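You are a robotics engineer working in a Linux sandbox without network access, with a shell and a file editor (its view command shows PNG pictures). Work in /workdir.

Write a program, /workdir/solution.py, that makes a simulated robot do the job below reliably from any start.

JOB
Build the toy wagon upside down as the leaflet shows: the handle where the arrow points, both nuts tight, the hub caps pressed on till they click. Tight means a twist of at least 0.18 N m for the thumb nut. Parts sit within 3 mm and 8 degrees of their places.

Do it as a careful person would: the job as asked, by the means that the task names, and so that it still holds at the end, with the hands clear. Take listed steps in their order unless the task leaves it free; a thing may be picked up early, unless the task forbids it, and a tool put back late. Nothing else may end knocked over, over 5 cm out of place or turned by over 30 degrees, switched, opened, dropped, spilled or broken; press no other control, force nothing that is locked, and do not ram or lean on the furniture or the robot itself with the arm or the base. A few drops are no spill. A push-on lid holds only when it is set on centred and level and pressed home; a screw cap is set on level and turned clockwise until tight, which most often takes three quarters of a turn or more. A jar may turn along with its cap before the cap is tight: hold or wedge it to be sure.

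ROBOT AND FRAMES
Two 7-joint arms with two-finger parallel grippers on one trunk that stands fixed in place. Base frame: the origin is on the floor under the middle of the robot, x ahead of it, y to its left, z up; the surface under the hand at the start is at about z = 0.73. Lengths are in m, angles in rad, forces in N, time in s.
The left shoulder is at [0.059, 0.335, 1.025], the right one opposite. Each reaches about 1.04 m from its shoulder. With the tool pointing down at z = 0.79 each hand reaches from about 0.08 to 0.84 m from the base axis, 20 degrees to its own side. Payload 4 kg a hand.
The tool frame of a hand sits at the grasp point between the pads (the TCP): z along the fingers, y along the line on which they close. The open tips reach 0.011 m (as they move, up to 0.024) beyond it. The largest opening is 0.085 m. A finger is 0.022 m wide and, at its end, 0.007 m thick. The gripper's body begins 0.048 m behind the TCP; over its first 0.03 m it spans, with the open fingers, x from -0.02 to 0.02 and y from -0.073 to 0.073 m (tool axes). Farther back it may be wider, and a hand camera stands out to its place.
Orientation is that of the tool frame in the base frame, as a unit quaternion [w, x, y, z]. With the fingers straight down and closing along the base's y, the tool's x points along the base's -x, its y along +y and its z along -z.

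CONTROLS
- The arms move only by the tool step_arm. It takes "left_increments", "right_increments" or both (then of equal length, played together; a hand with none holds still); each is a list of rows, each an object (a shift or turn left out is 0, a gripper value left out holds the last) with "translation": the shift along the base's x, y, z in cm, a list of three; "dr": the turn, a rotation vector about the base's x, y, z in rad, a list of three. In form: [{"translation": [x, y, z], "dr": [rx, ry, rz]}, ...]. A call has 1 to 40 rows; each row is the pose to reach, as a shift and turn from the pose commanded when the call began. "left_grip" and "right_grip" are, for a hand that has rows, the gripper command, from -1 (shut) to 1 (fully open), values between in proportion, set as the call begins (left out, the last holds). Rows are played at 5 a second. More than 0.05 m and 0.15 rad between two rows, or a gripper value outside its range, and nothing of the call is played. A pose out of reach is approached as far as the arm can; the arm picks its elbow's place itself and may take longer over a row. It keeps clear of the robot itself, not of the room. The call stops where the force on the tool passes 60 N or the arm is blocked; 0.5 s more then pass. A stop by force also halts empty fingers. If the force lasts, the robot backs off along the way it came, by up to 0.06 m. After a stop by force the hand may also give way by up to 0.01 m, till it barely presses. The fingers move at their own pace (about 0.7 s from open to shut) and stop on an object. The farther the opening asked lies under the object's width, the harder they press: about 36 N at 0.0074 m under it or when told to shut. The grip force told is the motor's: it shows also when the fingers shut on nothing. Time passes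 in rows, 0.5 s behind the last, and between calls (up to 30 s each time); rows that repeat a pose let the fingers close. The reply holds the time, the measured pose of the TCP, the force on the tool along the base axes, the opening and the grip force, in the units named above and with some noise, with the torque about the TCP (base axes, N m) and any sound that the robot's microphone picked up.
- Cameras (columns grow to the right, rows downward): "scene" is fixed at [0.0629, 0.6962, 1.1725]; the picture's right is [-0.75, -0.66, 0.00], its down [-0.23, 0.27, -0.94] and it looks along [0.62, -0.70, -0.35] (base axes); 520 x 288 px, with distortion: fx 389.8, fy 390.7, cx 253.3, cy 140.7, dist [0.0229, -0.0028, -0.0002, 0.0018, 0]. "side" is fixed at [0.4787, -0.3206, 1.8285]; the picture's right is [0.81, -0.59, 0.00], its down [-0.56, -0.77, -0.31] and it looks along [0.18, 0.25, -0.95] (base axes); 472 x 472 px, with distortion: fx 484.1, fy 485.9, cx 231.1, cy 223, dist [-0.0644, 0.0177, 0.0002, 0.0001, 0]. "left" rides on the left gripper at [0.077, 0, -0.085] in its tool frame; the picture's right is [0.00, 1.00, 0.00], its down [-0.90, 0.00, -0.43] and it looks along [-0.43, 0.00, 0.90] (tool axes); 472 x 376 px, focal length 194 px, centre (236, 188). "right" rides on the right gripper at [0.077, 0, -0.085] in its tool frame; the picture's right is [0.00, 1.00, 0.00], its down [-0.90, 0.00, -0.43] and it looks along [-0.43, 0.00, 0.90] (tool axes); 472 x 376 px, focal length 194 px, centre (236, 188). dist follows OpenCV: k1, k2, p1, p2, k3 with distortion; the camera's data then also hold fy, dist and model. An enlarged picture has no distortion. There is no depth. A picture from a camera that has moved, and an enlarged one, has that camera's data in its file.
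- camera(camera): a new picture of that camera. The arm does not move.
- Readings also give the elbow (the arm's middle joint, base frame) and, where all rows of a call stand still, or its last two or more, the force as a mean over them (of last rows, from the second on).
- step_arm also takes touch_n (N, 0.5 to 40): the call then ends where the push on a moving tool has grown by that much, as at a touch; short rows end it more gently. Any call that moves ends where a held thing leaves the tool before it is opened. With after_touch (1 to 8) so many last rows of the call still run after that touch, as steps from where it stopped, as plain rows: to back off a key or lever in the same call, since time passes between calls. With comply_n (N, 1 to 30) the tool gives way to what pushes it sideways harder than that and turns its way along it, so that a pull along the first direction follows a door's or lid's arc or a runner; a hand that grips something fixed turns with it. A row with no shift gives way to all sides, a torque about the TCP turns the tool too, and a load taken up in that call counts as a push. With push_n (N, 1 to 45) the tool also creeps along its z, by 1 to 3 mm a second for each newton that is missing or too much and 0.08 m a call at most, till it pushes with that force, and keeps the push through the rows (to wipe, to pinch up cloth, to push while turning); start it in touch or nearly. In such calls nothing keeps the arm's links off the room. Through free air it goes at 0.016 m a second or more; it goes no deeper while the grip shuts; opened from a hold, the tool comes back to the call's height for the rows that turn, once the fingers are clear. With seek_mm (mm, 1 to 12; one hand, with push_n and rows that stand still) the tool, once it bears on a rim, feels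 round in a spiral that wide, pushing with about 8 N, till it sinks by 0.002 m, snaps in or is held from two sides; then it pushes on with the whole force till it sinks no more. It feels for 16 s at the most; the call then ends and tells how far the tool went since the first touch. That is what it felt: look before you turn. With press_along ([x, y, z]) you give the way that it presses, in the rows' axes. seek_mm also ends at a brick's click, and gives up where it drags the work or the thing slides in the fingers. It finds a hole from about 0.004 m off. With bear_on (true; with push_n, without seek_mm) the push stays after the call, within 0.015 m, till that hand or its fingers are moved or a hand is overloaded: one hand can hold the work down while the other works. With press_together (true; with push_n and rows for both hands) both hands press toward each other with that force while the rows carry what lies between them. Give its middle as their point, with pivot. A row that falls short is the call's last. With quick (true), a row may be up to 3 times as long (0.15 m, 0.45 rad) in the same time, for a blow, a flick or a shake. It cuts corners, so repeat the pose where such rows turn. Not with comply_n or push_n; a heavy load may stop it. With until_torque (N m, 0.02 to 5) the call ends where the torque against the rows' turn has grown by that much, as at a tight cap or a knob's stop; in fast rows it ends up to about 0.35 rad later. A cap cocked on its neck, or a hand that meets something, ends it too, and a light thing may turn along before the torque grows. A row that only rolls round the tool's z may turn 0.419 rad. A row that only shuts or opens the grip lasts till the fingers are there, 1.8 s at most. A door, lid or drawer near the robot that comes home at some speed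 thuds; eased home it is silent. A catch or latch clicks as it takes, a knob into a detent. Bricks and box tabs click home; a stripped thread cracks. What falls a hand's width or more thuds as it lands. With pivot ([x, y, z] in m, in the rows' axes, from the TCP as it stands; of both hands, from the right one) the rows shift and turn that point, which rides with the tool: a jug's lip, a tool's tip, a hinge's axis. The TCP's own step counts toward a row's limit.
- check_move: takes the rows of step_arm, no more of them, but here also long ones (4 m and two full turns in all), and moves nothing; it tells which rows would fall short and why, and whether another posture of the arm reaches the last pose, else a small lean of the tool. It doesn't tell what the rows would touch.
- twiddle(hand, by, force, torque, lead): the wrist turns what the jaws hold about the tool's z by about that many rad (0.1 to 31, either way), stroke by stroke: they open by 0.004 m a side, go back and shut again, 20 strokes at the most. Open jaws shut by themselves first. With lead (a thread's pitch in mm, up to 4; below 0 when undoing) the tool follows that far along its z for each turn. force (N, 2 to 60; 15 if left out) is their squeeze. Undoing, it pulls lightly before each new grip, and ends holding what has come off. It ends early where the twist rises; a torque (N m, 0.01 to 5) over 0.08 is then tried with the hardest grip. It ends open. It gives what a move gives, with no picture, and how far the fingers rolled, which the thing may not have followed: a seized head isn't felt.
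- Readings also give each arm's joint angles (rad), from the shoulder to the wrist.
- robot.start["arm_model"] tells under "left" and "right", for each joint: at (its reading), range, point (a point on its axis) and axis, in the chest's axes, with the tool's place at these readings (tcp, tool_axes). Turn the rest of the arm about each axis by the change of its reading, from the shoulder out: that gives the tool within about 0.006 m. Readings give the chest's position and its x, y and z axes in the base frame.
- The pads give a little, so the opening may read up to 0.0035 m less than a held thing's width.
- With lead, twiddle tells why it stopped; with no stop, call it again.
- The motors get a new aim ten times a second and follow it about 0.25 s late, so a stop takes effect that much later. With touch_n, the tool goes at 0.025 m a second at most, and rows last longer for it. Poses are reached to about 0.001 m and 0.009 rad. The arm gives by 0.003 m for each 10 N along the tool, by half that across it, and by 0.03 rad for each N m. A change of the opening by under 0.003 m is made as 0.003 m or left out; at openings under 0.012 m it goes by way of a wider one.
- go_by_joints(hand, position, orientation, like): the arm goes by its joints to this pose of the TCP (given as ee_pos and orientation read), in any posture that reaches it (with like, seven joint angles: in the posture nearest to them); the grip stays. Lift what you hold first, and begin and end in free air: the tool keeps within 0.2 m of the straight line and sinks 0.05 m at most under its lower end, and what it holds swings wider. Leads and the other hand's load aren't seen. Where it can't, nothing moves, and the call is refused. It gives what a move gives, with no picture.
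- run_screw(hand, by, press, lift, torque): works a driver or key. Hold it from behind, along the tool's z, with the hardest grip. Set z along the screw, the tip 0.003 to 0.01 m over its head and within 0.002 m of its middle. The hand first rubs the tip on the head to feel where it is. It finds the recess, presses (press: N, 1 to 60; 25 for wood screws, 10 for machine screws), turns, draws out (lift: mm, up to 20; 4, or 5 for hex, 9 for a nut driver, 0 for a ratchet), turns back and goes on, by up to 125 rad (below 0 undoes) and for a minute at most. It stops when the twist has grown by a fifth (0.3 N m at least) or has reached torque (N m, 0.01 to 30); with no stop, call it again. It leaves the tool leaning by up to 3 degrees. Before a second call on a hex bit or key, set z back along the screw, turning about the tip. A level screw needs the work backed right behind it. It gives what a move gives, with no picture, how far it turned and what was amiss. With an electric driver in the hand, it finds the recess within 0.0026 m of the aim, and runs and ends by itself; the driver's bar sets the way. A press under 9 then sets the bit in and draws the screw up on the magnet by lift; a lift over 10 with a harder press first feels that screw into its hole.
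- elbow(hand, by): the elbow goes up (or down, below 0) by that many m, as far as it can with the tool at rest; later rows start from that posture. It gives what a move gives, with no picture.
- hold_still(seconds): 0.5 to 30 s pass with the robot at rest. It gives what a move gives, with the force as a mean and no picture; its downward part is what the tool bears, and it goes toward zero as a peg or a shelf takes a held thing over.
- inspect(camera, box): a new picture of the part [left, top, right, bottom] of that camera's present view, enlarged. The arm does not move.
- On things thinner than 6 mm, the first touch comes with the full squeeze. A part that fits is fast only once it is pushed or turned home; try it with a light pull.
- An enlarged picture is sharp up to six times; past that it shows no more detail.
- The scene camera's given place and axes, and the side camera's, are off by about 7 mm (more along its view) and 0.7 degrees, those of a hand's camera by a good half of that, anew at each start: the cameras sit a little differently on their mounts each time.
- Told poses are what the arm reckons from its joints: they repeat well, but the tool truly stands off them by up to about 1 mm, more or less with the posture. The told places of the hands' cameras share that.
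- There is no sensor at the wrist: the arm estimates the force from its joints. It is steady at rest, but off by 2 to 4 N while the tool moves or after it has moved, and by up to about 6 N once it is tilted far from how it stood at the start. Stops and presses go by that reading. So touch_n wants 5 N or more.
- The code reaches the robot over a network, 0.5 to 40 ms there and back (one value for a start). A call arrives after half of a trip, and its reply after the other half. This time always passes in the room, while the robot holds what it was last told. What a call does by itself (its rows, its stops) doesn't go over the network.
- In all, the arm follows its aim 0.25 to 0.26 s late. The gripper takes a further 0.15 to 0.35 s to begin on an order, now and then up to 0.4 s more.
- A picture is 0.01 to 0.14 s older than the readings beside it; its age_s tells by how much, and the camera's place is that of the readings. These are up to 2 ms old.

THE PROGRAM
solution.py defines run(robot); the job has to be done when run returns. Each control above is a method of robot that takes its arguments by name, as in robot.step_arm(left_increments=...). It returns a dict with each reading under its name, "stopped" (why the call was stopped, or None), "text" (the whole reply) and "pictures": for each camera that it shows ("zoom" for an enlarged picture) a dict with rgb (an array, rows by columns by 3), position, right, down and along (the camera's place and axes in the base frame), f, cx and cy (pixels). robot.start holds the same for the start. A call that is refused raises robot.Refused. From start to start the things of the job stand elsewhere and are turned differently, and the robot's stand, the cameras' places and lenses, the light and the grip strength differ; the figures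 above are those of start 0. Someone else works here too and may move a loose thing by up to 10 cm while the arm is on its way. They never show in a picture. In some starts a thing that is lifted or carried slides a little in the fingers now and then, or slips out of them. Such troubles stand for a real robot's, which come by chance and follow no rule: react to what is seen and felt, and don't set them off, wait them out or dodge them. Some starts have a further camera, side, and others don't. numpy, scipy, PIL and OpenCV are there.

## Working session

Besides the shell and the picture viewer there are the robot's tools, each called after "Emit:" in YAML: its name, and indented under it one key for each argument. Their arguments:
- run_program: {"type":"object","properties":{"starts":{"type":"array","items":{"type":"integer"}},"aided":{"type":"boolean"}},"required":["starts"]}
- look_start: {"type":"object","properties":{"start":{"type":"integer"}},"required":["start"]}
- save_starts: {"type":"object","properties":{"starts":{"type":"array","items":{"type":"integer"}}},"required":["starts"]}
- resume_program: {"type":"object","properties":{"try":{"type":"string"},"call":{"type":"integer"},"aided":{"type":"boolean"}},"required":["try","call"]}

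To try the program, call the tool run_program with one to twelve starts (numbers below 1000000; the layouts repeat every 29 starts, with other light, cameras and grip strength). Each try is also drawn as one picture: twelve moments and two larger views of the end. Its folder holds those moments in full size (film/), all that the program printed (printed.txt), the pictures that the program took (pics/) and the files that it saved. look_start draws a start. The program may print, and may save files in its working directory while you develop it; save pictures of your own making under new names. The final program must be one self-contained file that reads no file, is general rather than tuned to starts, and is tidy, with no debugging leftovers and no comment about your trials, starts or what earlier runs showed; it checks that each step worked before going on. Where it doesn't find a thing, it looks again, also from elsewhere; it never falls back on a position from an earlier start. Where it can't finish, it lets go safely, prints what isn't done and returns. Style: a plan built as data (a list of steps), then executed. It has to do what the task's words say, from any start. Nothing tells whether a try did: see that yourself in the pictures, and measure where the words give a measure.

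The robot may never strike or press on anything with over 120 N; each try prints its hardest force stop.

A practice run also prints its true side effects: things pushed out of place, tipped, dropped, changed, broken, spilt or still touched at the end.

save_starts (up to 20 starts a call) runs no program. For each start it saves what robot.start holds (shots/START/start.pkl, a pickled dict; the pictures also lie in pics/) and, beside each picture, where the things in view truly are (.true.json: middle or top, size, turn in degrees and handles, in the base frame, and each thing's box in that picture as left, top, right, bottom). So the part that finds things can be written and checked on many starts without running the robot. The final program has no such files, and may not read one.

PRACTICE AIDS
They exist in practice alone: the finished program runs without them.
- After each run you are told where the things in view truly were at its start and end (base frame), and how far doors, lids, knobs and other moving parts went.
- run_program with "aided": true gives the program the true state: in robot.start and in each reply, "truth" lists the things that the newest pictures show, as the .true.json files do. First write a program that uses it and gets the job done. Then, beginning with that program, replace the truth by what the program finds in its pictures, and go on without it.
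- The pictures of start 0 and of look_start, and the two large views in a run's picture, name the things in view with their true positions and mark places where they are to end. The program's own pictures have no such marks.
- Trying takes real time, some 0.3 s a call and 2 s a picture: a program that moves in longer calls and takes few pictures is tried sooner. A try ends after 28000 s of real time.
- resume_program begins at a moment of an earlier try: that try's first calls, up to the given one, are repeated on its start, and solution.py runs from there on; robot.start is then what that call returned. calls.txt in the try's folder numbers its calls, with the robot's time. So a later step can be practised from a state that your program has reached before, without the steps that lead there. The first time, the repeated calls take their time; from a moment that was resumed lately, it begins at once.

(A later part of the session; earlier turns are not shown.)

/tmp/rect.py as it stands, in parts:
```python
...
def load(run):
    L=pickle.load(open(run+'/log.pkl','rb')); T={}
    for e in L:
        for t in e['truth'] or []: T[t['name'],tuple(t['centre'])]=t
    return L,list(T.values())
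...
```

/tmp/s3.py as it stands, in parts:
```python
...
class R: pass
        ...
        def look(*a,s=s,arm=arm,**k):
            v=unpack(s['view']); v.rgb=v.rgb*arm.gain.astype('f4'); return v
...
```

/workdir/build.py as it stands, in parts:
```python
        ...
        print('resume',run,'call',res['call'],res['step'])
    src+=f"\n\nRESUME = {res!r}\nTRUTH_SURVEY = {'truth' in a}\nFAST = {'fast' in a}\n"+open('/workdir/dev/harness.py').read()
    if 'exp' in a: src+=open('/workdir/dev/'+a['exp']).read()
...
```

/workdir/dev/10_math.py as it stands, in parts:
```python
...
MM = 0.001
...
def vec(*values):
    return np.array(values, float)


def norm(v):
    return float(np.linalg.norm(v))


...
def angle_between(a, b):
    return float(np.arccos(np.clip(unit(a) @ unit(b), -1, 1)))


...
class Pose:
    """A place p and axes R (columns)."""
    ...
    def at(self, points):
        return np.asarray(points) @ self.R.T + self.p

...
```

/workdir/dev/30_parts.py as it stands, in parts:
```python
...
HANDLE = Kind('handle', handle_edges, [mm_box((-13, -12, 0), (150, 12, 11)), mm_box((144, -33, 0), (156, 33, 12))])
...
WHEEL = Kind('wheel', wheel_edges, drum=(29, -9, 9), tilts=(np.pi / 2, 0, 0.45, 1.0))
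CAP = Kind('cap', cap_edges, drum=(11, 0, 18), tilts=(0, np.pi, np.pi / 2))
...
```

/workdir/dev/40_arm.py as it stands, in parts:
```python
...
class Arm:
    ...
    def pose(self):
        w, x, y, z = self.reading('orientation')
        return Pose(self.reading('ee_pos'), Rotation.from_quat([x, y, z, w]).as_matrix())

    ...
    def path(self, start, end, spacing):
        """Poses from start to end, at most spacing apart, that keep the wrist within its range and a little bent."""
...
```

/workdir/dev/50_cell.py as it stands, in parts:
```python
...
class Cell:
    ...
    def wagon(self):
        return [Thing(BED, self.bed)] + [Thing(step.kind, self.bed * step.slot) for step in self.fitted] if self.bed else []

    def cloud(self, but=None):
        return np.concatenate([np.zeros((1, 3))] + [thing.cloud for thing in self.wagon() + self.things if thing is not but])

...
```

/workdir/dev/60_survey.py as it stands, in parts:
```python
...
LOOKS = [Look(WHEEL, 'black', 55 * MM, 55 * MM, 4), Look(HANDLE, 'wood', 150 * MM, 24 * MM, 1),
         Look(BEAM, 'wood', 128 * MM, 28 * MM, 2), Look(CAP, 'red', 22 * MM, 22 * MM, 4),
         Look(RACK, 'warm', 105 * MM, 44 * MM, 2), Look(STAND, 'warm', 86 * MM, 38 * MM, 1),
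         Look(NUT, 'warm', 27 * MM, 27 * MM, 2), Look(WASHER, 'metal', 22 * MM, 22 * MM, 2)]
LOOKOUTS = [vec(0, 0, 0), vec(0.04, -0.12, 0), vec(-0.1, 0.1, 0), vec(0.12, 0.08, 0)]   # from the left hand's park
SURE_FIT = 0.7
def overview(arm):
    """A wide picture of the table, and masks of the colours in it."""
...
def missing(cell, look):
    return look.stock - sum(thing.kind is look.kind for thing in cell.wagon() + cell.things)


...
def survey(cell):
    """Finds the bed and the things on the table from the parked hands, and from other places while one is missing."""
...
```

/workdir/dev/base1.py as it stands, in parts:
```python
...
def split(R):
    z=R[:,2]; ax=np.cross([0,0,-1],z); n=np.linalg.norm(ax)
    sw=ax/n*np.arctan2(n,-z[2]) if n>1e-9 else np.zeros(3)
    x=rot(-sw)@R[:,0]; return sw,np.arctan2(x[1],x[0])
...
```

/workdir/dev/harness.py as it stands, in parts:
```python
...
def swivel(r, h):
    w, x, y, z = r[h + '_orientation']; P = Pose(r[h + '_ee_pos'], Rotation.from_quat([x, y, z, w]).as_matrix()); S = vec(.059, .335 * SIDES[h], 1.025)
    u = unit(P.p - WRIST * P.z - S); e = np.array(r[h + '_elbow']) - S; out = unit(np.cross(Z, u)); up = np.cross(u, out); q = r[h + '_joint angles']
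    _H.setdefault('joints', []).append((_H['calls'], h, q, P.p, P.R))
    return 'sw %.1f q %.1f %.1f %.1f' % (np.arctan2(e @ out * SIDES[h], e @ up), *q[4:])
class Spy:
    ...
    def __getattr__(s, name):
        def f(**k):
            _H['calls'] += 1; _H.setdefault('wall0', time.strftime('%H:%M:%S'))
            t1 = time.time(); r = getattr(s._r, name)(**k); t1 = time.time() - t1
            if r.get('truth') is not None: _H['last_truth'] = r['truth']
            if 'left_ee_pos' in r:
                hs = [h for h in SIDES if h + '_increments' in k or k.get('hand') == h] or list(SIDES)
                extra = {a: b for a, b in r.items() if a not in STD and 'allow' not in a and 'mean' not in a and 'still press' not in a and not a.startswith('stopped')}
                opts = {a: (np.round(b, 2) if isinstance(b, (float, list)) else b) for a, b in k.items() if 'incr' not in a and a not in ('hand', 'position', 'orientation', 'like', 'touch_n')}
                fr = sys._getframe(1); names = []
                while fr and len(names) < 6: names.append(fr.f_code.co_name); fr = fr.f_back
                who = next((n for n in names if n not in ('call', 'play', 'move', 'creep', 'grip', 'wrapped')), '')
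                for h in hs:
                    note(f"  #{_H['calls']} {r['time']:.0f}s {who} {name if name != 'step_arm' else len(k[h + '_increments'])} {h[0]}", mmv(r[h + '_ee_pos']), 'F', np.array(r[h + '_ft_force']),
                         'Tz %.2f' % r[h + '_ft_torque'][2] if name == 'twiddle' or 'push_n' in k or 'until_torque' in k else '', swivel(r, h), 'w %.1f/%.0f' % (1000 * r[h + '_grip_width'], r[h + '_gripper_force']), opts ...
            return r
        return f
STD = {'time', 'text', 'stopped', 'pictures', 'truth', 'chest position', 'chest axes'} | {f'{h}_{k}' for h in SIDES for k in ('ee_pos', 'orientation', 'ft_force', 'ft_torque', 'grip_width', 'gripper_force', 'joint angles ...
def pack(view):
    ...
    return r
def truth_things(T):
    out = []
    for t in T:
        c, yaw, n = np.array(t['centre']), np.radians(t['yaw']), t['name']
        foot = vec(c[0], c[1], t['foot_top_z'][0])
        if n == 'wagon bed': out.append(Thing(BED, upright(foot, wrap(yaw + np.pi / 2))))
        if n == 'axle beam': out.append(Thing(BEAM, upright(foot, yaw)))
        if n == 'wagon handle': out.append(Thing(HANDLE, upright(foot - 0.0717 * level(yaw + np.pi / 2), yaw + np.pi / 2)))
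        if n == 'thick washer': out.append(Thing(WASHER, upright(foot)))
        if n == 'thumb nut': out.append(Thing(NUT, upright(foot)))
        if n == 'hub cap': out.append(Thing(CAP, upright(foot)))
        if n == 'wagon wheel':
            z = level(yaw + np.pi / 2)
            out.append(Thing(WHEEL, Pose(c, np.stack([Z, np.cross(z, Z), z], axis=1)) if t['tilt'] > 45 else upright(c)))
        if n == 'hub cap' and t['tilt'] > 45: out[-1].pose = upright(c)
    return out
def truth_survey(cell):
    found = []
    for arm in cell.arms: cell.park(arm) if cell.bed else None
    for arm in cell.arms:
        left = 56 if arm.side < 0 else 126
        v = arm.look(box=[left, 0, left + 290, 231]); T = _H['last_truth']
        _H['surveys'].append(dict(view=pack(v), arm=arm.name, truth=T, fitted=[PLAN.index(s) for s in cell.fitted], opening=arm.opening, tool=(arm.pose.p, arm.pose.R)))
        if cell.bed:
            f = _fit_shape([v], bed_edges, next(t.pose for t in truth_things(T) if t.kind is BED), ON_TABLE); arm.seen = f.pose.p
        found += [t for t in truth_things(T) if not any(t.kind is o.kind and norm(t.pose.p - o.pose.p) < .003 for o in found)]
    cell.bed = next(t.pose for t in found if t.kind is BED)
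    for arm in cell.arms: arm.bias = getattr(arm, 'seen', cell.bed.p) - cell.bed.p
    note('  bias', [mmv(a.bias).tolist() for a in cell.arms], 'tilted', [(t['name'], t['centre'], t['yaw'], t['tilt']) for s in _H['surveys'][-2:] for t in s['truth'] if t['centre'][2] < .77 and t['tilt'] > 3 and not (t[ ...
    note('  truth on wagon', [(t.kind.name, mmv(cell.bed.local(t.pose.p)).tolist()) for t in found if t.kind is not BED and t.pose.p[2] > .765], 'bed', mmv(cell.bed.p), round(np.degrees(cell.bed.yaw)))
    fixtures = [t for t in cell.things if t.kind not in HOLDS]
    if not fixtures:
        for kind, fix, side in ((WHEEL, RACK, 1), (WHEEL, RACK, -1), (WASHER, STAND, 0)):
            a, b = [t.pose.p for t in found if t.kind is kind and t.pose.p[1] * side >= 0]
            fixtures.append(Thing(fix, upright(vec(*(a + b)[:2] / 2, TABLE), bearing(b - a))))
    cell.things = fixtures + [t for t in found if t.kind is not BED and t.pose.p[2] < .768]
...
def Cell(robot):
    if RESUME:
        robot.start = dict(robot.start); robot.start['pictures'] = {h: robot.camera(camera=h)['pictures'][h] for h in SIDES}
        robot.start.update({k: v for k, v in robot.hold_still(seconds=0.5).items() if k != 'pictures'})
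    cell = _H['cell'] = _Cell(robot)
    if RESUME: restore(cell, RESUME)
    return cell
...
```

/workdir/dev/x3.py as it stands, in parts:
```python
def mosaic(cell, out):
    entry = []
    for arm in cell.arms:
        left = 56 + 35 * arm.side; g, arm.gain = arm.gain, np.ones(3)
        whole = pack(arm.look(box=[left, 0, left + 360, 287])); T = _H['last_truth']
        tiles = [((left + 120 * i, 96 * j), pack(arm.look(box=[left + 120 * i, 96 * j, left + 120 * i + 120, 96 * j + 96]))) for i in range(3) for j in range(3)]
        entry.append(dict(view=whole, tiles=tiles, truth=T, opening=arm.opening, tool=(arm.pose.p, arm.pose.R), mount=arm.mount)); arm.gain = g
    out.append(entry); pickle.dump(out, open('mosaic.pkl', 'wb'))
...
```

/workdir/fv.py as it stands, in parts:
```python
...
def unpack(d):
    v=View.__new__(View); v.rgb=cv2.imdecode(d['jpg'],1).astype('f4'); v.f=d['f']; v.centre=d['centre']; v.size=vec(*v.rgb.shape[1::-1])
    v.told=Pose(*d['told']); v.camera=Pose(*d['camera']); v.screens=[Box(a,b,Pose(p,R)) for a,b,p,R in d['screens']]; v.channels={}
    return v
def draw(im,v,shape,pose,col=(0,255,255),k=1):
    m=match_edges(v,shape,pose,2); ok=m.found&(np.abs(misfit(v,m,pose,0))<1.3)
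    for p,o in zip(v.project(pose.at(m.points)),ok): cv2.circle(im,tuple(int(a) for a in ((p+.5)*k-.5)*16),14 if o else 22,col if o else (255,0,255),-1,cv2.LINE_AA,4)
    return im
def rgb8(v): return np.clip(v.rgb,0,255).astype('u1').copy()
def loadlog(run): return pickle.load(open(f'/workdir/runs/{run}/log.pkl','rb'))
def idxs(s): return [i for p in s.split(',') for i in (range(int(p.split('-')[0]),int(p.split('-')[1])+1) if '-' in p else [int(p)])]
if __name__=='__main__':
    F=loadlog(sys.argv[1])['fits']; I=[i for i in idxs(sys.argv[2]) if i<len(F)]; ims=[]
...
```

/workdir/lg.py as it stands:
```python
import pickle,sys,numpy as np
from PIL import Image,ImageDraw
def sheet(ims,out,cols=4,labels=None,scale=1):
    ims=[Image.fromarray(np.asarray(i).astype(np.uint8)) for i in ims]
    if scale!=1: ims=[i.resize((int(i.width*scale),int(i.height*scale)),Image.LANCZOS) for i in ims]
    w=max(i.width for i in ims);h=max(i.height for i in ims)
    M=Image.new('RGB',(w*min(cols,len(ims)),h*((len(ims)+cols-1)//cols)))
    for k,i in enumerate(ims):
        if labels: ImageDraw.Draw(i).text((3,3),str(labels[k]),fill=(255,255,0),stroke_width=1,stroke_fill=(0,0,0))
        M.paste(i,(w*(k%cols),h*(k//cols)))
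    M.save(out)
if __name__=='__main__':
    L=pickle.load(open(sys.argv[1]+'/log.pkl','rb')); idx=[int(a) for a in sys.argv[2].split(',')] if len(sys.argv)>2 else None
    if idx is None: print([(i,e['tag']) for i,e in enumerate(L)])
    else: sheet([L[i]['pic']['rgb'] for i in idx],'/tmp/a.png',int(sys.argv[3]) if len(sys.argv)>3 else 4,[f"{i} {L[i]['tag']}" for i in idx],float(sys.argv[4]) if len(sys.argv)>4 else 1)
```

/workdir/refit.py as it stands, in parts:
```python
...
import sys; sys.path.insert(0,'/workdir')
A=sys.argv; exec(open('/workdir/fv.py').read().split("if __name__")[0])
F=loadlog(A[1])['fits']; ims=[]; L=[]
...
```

```bash
cd /workdir && cat > so.py <<'EOF'
"""Offline survey on mosaics."""
exec(open('/workdir/fv.py').read().split("if __name__")[0])
H=open('/workdir/dev/harness.py').read(); exec(H[H.index('def truth_things'):H.index('def truth_survey')])
import copy,time,os
START=pickle.load(open('/workdir/shots/0/start.pkl','rb'))
class R:
    start=START
    def inspect(s,camera,box):
        e=s.entry[camera=='right']; l,t,r,b=box
        W,Hh=472,376; k=min(W/(r-l),Hh/(b-t)); w,h=int(round((r-l)*k)),int(round((b-t)*k))
        whole=unpack(e['view']); f0=194.0
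        # the base camera: focal length from the tiles
        t0=unpack(e['tiles'][0][1]); k0=t0.size[1]/96; f0=t0.f/k0; c0=(t0.centre+.5)/k0+e['tiles'][0][0]
        f=f0*k; c=(c0-(l,t))*k
        if (r-l)>300: v=whole; rgb=v.rgb; f=v.f; c=v.centre+.5
        else:
            gx,gy=np.meshgrid(np.arange(w,dtype='f4'),np.arange(h,dtype='f4')); rgb=None
            for v in [whole]+[unpack(x[1]) for x in e['tiles']]:
                mx=((gx+.5-c[0])/f*v.f+v.centre[0]).astype('f4'); my=((gy+.5-c[1])/f*v.f+v.centre[1]).astype('f4')
                im=cv2.remap(v.rgb,mx,my,cv2.INTER_LINEAR,borderMode=cv2.BORDER_REPLICATE)
                if rgb is None: rgb=im
                else:
                    m=(mx>=-.5)&(my>=-.5)&(mx<=v.size[0]-.5)&(my<=v.size[1]-.5); rgb[m]=im[m]
        P=whole.told; s.n+=1
        return {'pictures':{'zoom':dict(rgb=rgb,f=f,cx=c[0],cy=c[1],position=P.p,right=P.x,down=P.y,along=P.z)}}
def mosaics():
    return [(os.path.basename(os.path.dirname(f)),k) for f in sorted(glob.glob('/workdir/runs/*/mosaic.pkl')) for k in range(len(pickle.load(open(f,'rb'))))]
def setup(run,k):
    r=R(); r.n=0; r.entry=pickle.load(open(f'/workdir/runs/{run}/mosaic.pkl','rb'))[k]; cell=Cell(r); cell.readings=dict(r.start); cell.park=lambda a:None
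    for arm,s in zip(cell.arms,r.entry):
        q=Rotation.from_matrix(s['tool'][1]).as_quat(); cell.readings.update({arm.name+'_ee_pos':s['tool'][0],arm.name+'_orientation':[q[3],*q[:3]],arm.name+'_grip_width':s['opening']})
        arm.calibrated=True; arm.mount=s['mount']; arm.move=lambda *a:None
    cell.raw=list({(t['name'],tuple(t['centre'])):t for s in r.entry for t in s['truth']}.values())
    cell.truth=truth_things(cell.raw)
    return cell
def report(cell):
    out=[]
    for t in cell.wagon()[:1]+cell.things:
        c=[o for o in cell.raw if o['name'].endswith(t.kind.name)]
        if c:
            mid=t.pose.at((t.kind.cloud.min(0)+t.kind.cloud.max(0))/2) if t.kind in (HANDLE,) else t.middle
            o=min(c,key=lambda o:norm(vec(*o['centre'])-mid)); tilt=np.degrees(angle_between(t.pose.z,Z))
            out.append('%s %.1f'%(t.kind.name,1000*norm((vec(*o['centre'])-mid)[:2]))+(' t%.0f/%.0f'%(tilt,o['tilt']) if abs(tilt-o['tilt'])>5 else ''))
        else: out.append(t.kind.name+str((t.pose.p[:2]*1000).round().astype(int)))
    return 'MISSING %s '%{l.kind.name:missing(cell,l) for l in LOOKS if missing(cell,l)}+' '.join(out)
def offline(run,k):
    cell=setup(run,k); globals()['LOOKOUTS']=[vec(0,0,0)]
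    t0=time.time(); survey(cell); print(run,k,'%.0fs'%(time.time()-t0),'pics',cell.robot.n,report(cell))
    return cell
if __name__=='__main__':
    for run,k in mosaics(): offline(run,k)
EOF
python so.py
```

```text
023_start29 0 17s pics 43 MISSING {'wheel': 3, 'rack': 2, 'nut': 2, 'washer': 2} bed 1.3 leaflet[992  30] wheel 1.0 handle 2.0 beam 0.4 beam 0.9 cap 0.8 cap 1.4 cap 0.9 cap 1.2 stand[ 859 -249]
023_start32 0 15s pics 41 MISSING {'wheel': 2, 'beam': 1, 'rack': 2, 'washer': 2} bed 0.9 leaflet[968   0] wheel 0.4 wheel 1.2 handle 0.7 beam 0.6 cap 0.5 cap 1.0 cap 0.2 cap 1.1 stand[ 839 -235] nut 100.9 t90/0 nut 1.4
023_start35 0 14s pics 38 MISSING {'wheel': 3, 'rack': 2, 'washer': 2} bed 1.3 leaflet[940 -30] wheel 1.2 handle 1.7 beam 0.2 beam 1.6 t180/0 cap 0.6 cap 1.5 cap 1.4 cap 0.8 stand[ 819 -194] nut 0.2 nut 0.8
023_start35 1 16s pics 47 MISSING {'wheel': 3, 'beam': 2, 'rack': 2, 'stand': 1, 'nut': 2, 'washer': 2} bed 1.2 leaflet[940 -30] wheel 1.3 handle 1.4 cap 0.4 cap 1.2 cap 3.3 cap 1.9
023_start36 0 11s pics 32 MISSING {'cap': 1, 'rack': 2, 'washer': 2} bed 1.0 leaflet[968 -90] wheel 2.2 wheel 1.5 wheel 0.7 wheel 0.9 handle 0.5 beam 0.5 beam 1.7 cap 0.3 cap 1.4 cap 1.3 stand[ 811 -185] nut 1.5 nut 1.5
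023_start41 0 16s pics 45 MISSING {'wheel': 2, 'rack': 2, 'stand': 1, 'nut': 2, 'washer': 2} bed 0.7 leaflet[952  30] wheel 1.7 wheel 1.9 handle 0.6 beam 0.7 beam 1.1 cap 0.8 cap 1.3 cap 1.1 cap 1.8
023_start41 1 17s pics 44 MISSING {'wheel': 2, 'beam': 1, 'cap': 2, 'rack': 2, 'nut': 2, 'washer': 2} bed 0.7 leaflet[952  30] wheel 2.1 wheel 2.6 handle 0.8 beam 1.5 cap 0.4 cap 1.0 stand[ 861 -200]
023_start44 0 15s pics 43 MISSING {'wheel': 1, 'rack': 2, 'stand': 1, 'washer': 2} bed 0.3 leaflet[960 120] wheel 0.6 wheel 0.7 wheel 1.0 handle 0.5 beam 0.1 beam 0.8 cap 0.7 cap 0.5 cap 0.8 cap 1.0 nut 0.4 nut 0.3
023_start44 1 15s pics 39 MISSING {'wheel': 1, 'rack': 2, 'washer': 2} bed 0.7 leaflet[960 120] wheel 0.7 wheel 1.1 wheel 1.2 handle 0.7 beam 1.0 beam 12.8 t180/0 cap 0.4 cap 1.6 cap 3.3 cap 1.6 stand[ 833 -180] nut 1.3 nut 0.8
023_start46 0 15s pics 43 MISSING {'wheel': 1, 'rack': 2, 'stand': 1, 'washer': 2} bed 0.6 leaflet[920   0] wheel 1.6 wheel 1.3 wheel 1.2 handle 1.9 beam 0.8 beam 1.6 cap 1.1 cap 0.7 cap 1.2 cap 1.3 nut 0.6 nut 0.5
```

```bash
cd /workdir && cat > /tmp/v1.py <<'EOF'
exec(open('/workdir/so.py').read().split("if __name__=='__main__':\n    for run,k in mosaics")[0])
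ims=[]
for run,k in [('023_start29',0),('023_start41',0),('023_start35',1)]:
    cell=setup(run,k)
    for arm in cell.arms:
        v,m=overview(arm); ims.append(np.clip(v.rgb*arm.gain,0,255).astype('u1'))
print(ims[0].shape)
sheet(ims,'/tmp/a.png',2,None,1.6)
EOF
cat lg.py; python /tmp/v1.py
```

```text
import pickle,sys,numpy as np
from PIL import Image,ImageDraw
def sheet(ims,out,cols=4,labels=None,scale=1):
    ims=[Image.fromarray(np.asarray(i).astype(np.uint8)) for i in ims]
    if scale!=1: ims=[i.resize((int(i.width*scale),int(i.height*scale)),Image.LANCZOS) for i in ims]
    w=max(i.width for i in ims);h=max(i.height for i in ims)
    M=Image.new('RGB',(w*min(cols,len(ims)),h*((len(ims)+cols-1)//cols)))
    for k,i in enumerate(ims):
        if labels: ImageDraw.Draw(i).text((3,3),str(labels[k]),fill=(255,255,0),stroke_width=1,stroke_fill=(0,0,0))
        M.paste(i,(w*(k%cols),h*(k//cols)))
    M.save(out)
if __name__=='__main__':
    L=pickle.load(open(sys.argv[1]+'/log.pkl','rb')); idx=[int(a) for a in sys.argv[2].split(',')] if len(sys.argv)>2 else None
    if idx is None: print([(i,e['tag']) for i,e in enumerate(L)])
    else: sheet([L[i]['pic']['rgb'] for i in idx],'/tmp/a.png',int(sys.argv[3]) if len(sys.argv)>3 else 4,[f"{i} {L[i]['tag']}" for i in idx],float(sys.argv[4]) if len(sys.argv)>4 else 1)
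(376, 472, 3)
```

View /tmp/a.png

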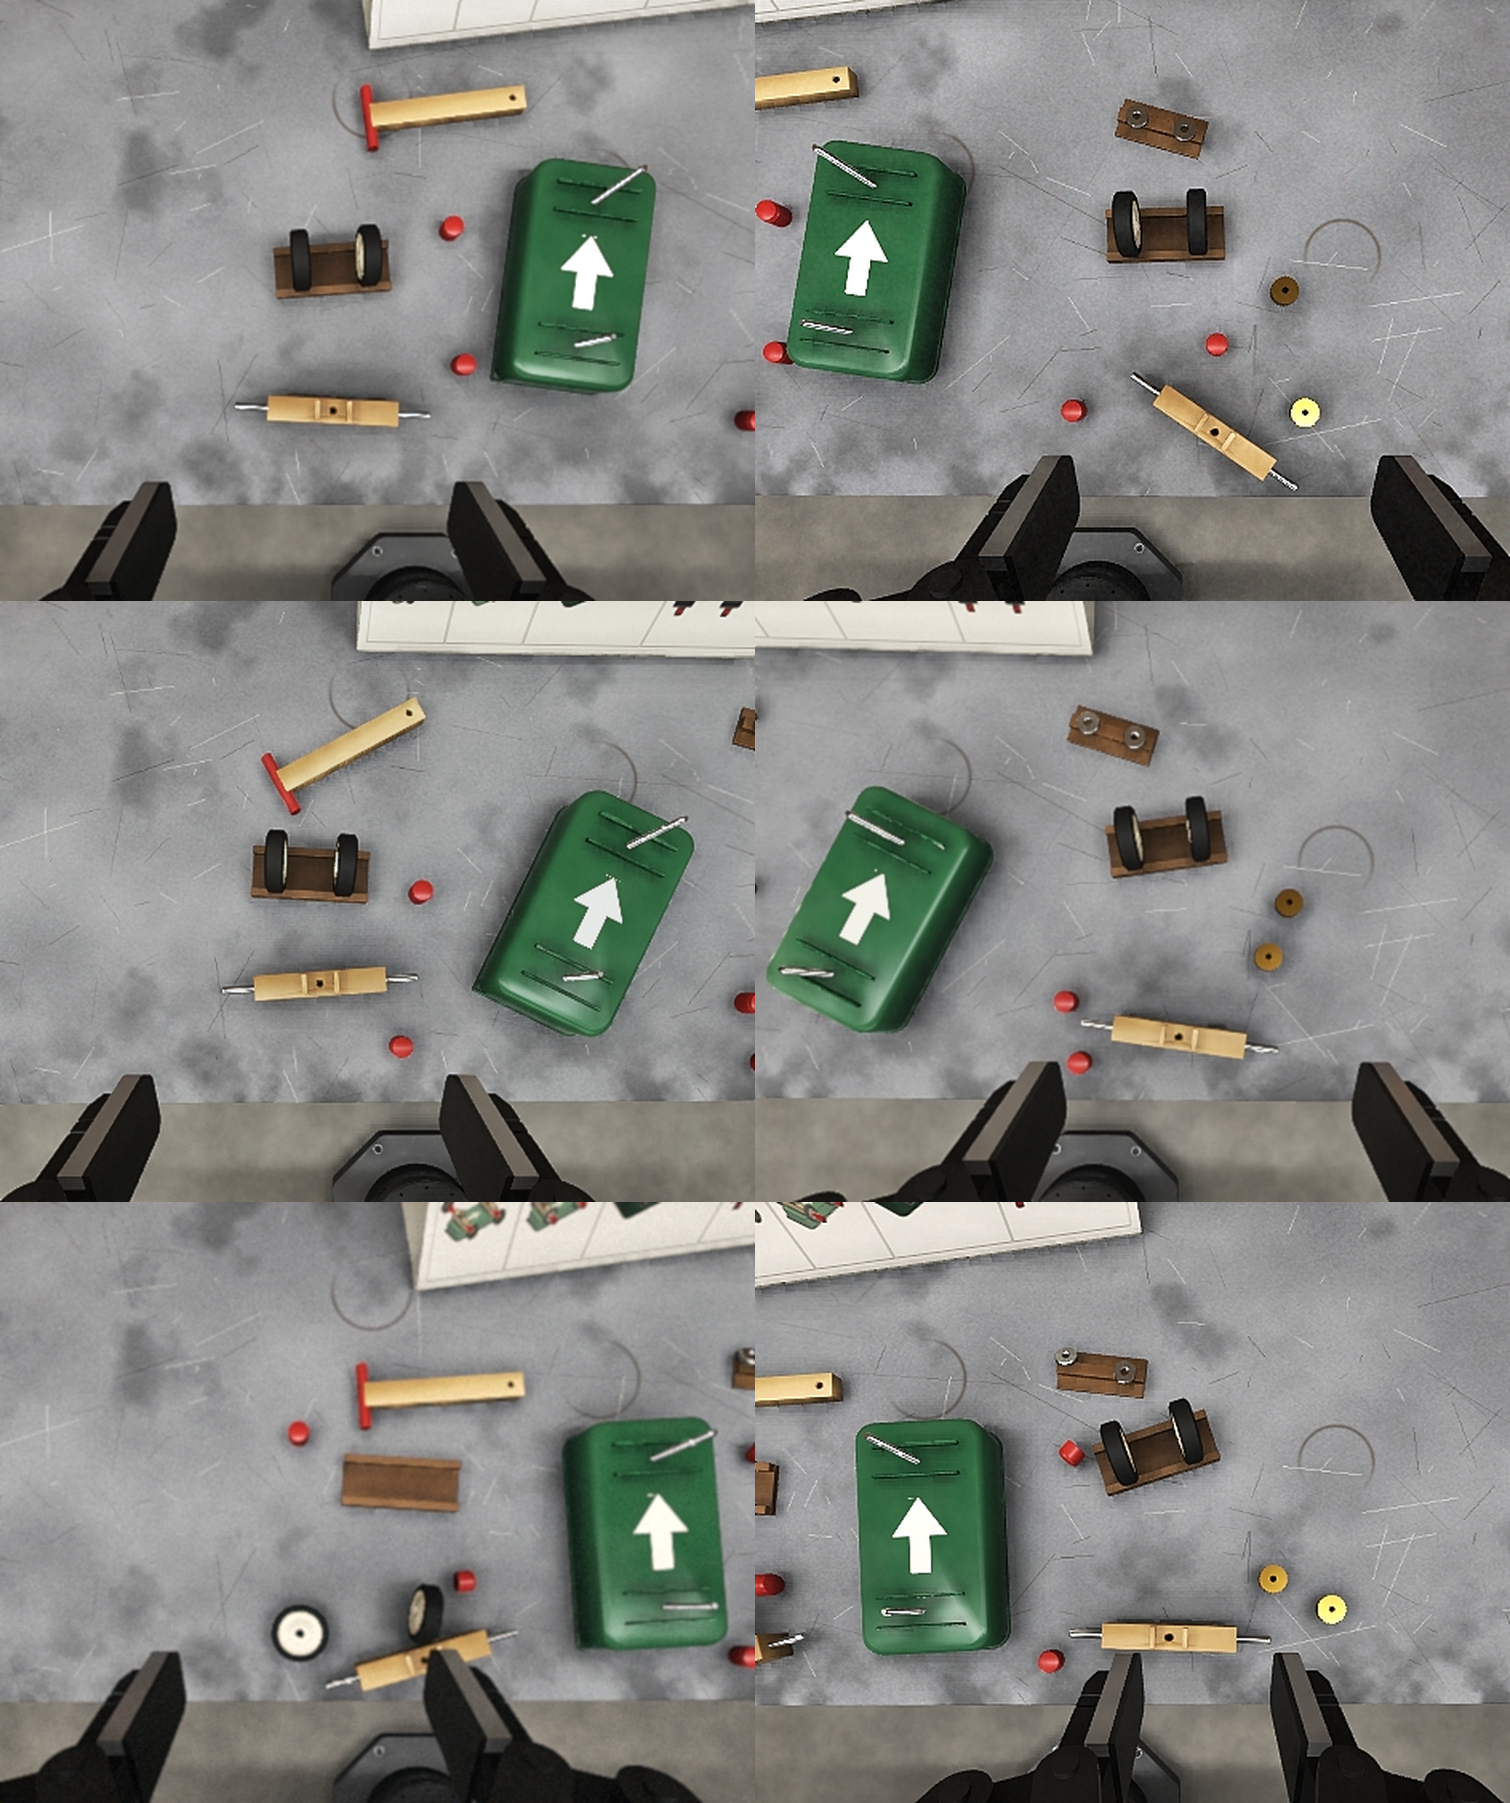

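```bash
cd /workdir && cat >> so.py <<'EOF'
EOF
python - <<'EOF'
s=open('/workdir/so.py').read()
s=s.replace("if __name__=='__main__':\n    for run,k in mosaics(): offline(run,k)\n","""LOG=[]
_fs=fit_shape; _id=identify
def fit_shape(views,shape,prior,*a):
    f=_fs(views,shape,prior,*a); LOG[-1]['fits'].append((views[0],shape,prior,f)) if LOG else 0; return f
def identify(cell,seed,kind):
    LOG.append(dict(kind=kind,seed=seed,fits=[])); r=LOG[-1]['thing']=_id(cell,seed,kind); return r
def show(kinds,cols=6,scale=.55,sel=lambda e:True,out='/tmp/a.png'):
    ims=[];labs=[]
    for e in LOG:
        if e['kind'].name in kinds and e['fits'] and sel(e):
            v,shape,prior,f=next((x for x in e['fits'] if e['thing'] and x[3].pose is e['thing'].pose),None) or max(e['fits'],key=lambda x:x[3].merit)
            ims.append(draw(rgb8(v),v,shape,f.pose)); labs.append('%s %s %.2f %s'%(e['kind'].name,'OK' if e['thing'] else 'no',e['seed'].strength,' '.join('%.2f/%d'%(x[3].support,x[3].count) for x in e['fits'])))
    print(len(ims)); sheet(ims[:36],out,cols,labs[:36],scale)
#MAIN
if __name__=='__main__':
    M=mosaics(); I=[a for a in sys.argv[1:] if a[0].isdigit()]; K=[a for a in sys.argv[1:] if not a[0].isdigit()]
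    for i in (idxs(I[0]) if I else range(len(M))): offline(*M[i])
    if K: show(K,sel=(lambda e:not e['thing']) if 'no' in K else (lambda e:e['thing']) if 'ok' in K else lambda e:True)
""")
open('/workdir/so.py','w').write(s)
EOF
nproc; python so.py 0,5 wheel rack
```

```text
2
023_start29 0 18s pics 43 MISSING {'wheel': 3, 'rack': 2, 'nut': 2, 'washer': 2} bed 1.3 leaflet[992  30] wheel 1.0 handle 2.0 beam 0.4 beam 0.9 cap 0.8 cap 1.4 cap 0.9 cap 1.2 stand[ 859 -249]
023_start41 0 18s pics 45 MISSING {'wheel': 2, 'rack': 2, 'stand': 1, 'nut': 2, 'washer': 2} bed 0.7 leaflet[952  30] wheel 1.7 wheel 1.9 handle 0.6 beam 0.7 beam 1.1 cap 0.8 cap 1.3 cap 1.1 cap 1.8
23
```

View /tmp/a.png

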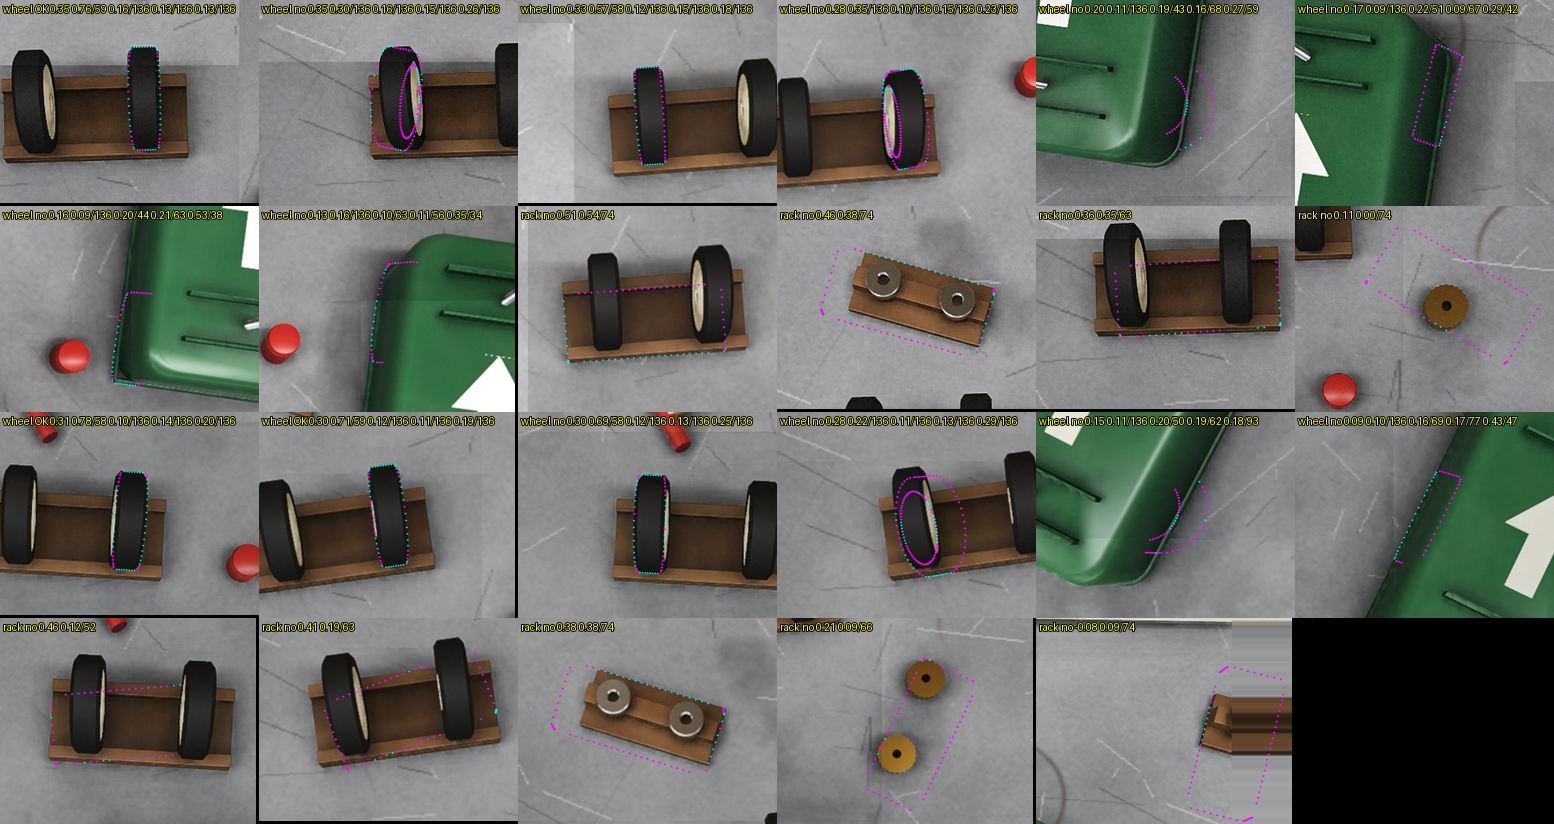

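```bash
cd /workdir && cat > /tmp/v2.py <<'EOF'
exec(open('/workdir/so.py').read().split("#MAIN")[0])
F=loadlog('022_start43')['fits']; ims=[];L=[]
for name,who,n in (('wheel_edges','pick',3),('wheel_edges','line_up',1),('cap_edges','pick',1),('cap_edges','check_load',1)):
    for f in [f for f in F if f['shape']==name and f['who']==who][:n]:
        v=unpack(f['view']); ims.append(draw(cv2.resize(rgb8(v),None,fx=1.1,fy=1.1,interpolation=cv2.INTER_CUBIC),v,globals()[name],Pose(*f['pose']),k=1.1)); L.append('%s %.2f'%(who,f['support']))
cell=setup('023_start35',1)
for t in cell.truth:
    if t.kind in (CAP,WHEEL) :
        arm=cell.arms[int(t.pose.p[1]<0)]; v=arm.look(t.cloud,margin=3*MM); ims.append(cv2.resize(rgb8(v),None,fx=1.1,fy=1.1)); L.append(t.kind.name)
sheet(ims[:12],'/tmp/a.png',3,L)
EOF
python /tmp/v2.py
```

```text
(no output)
```

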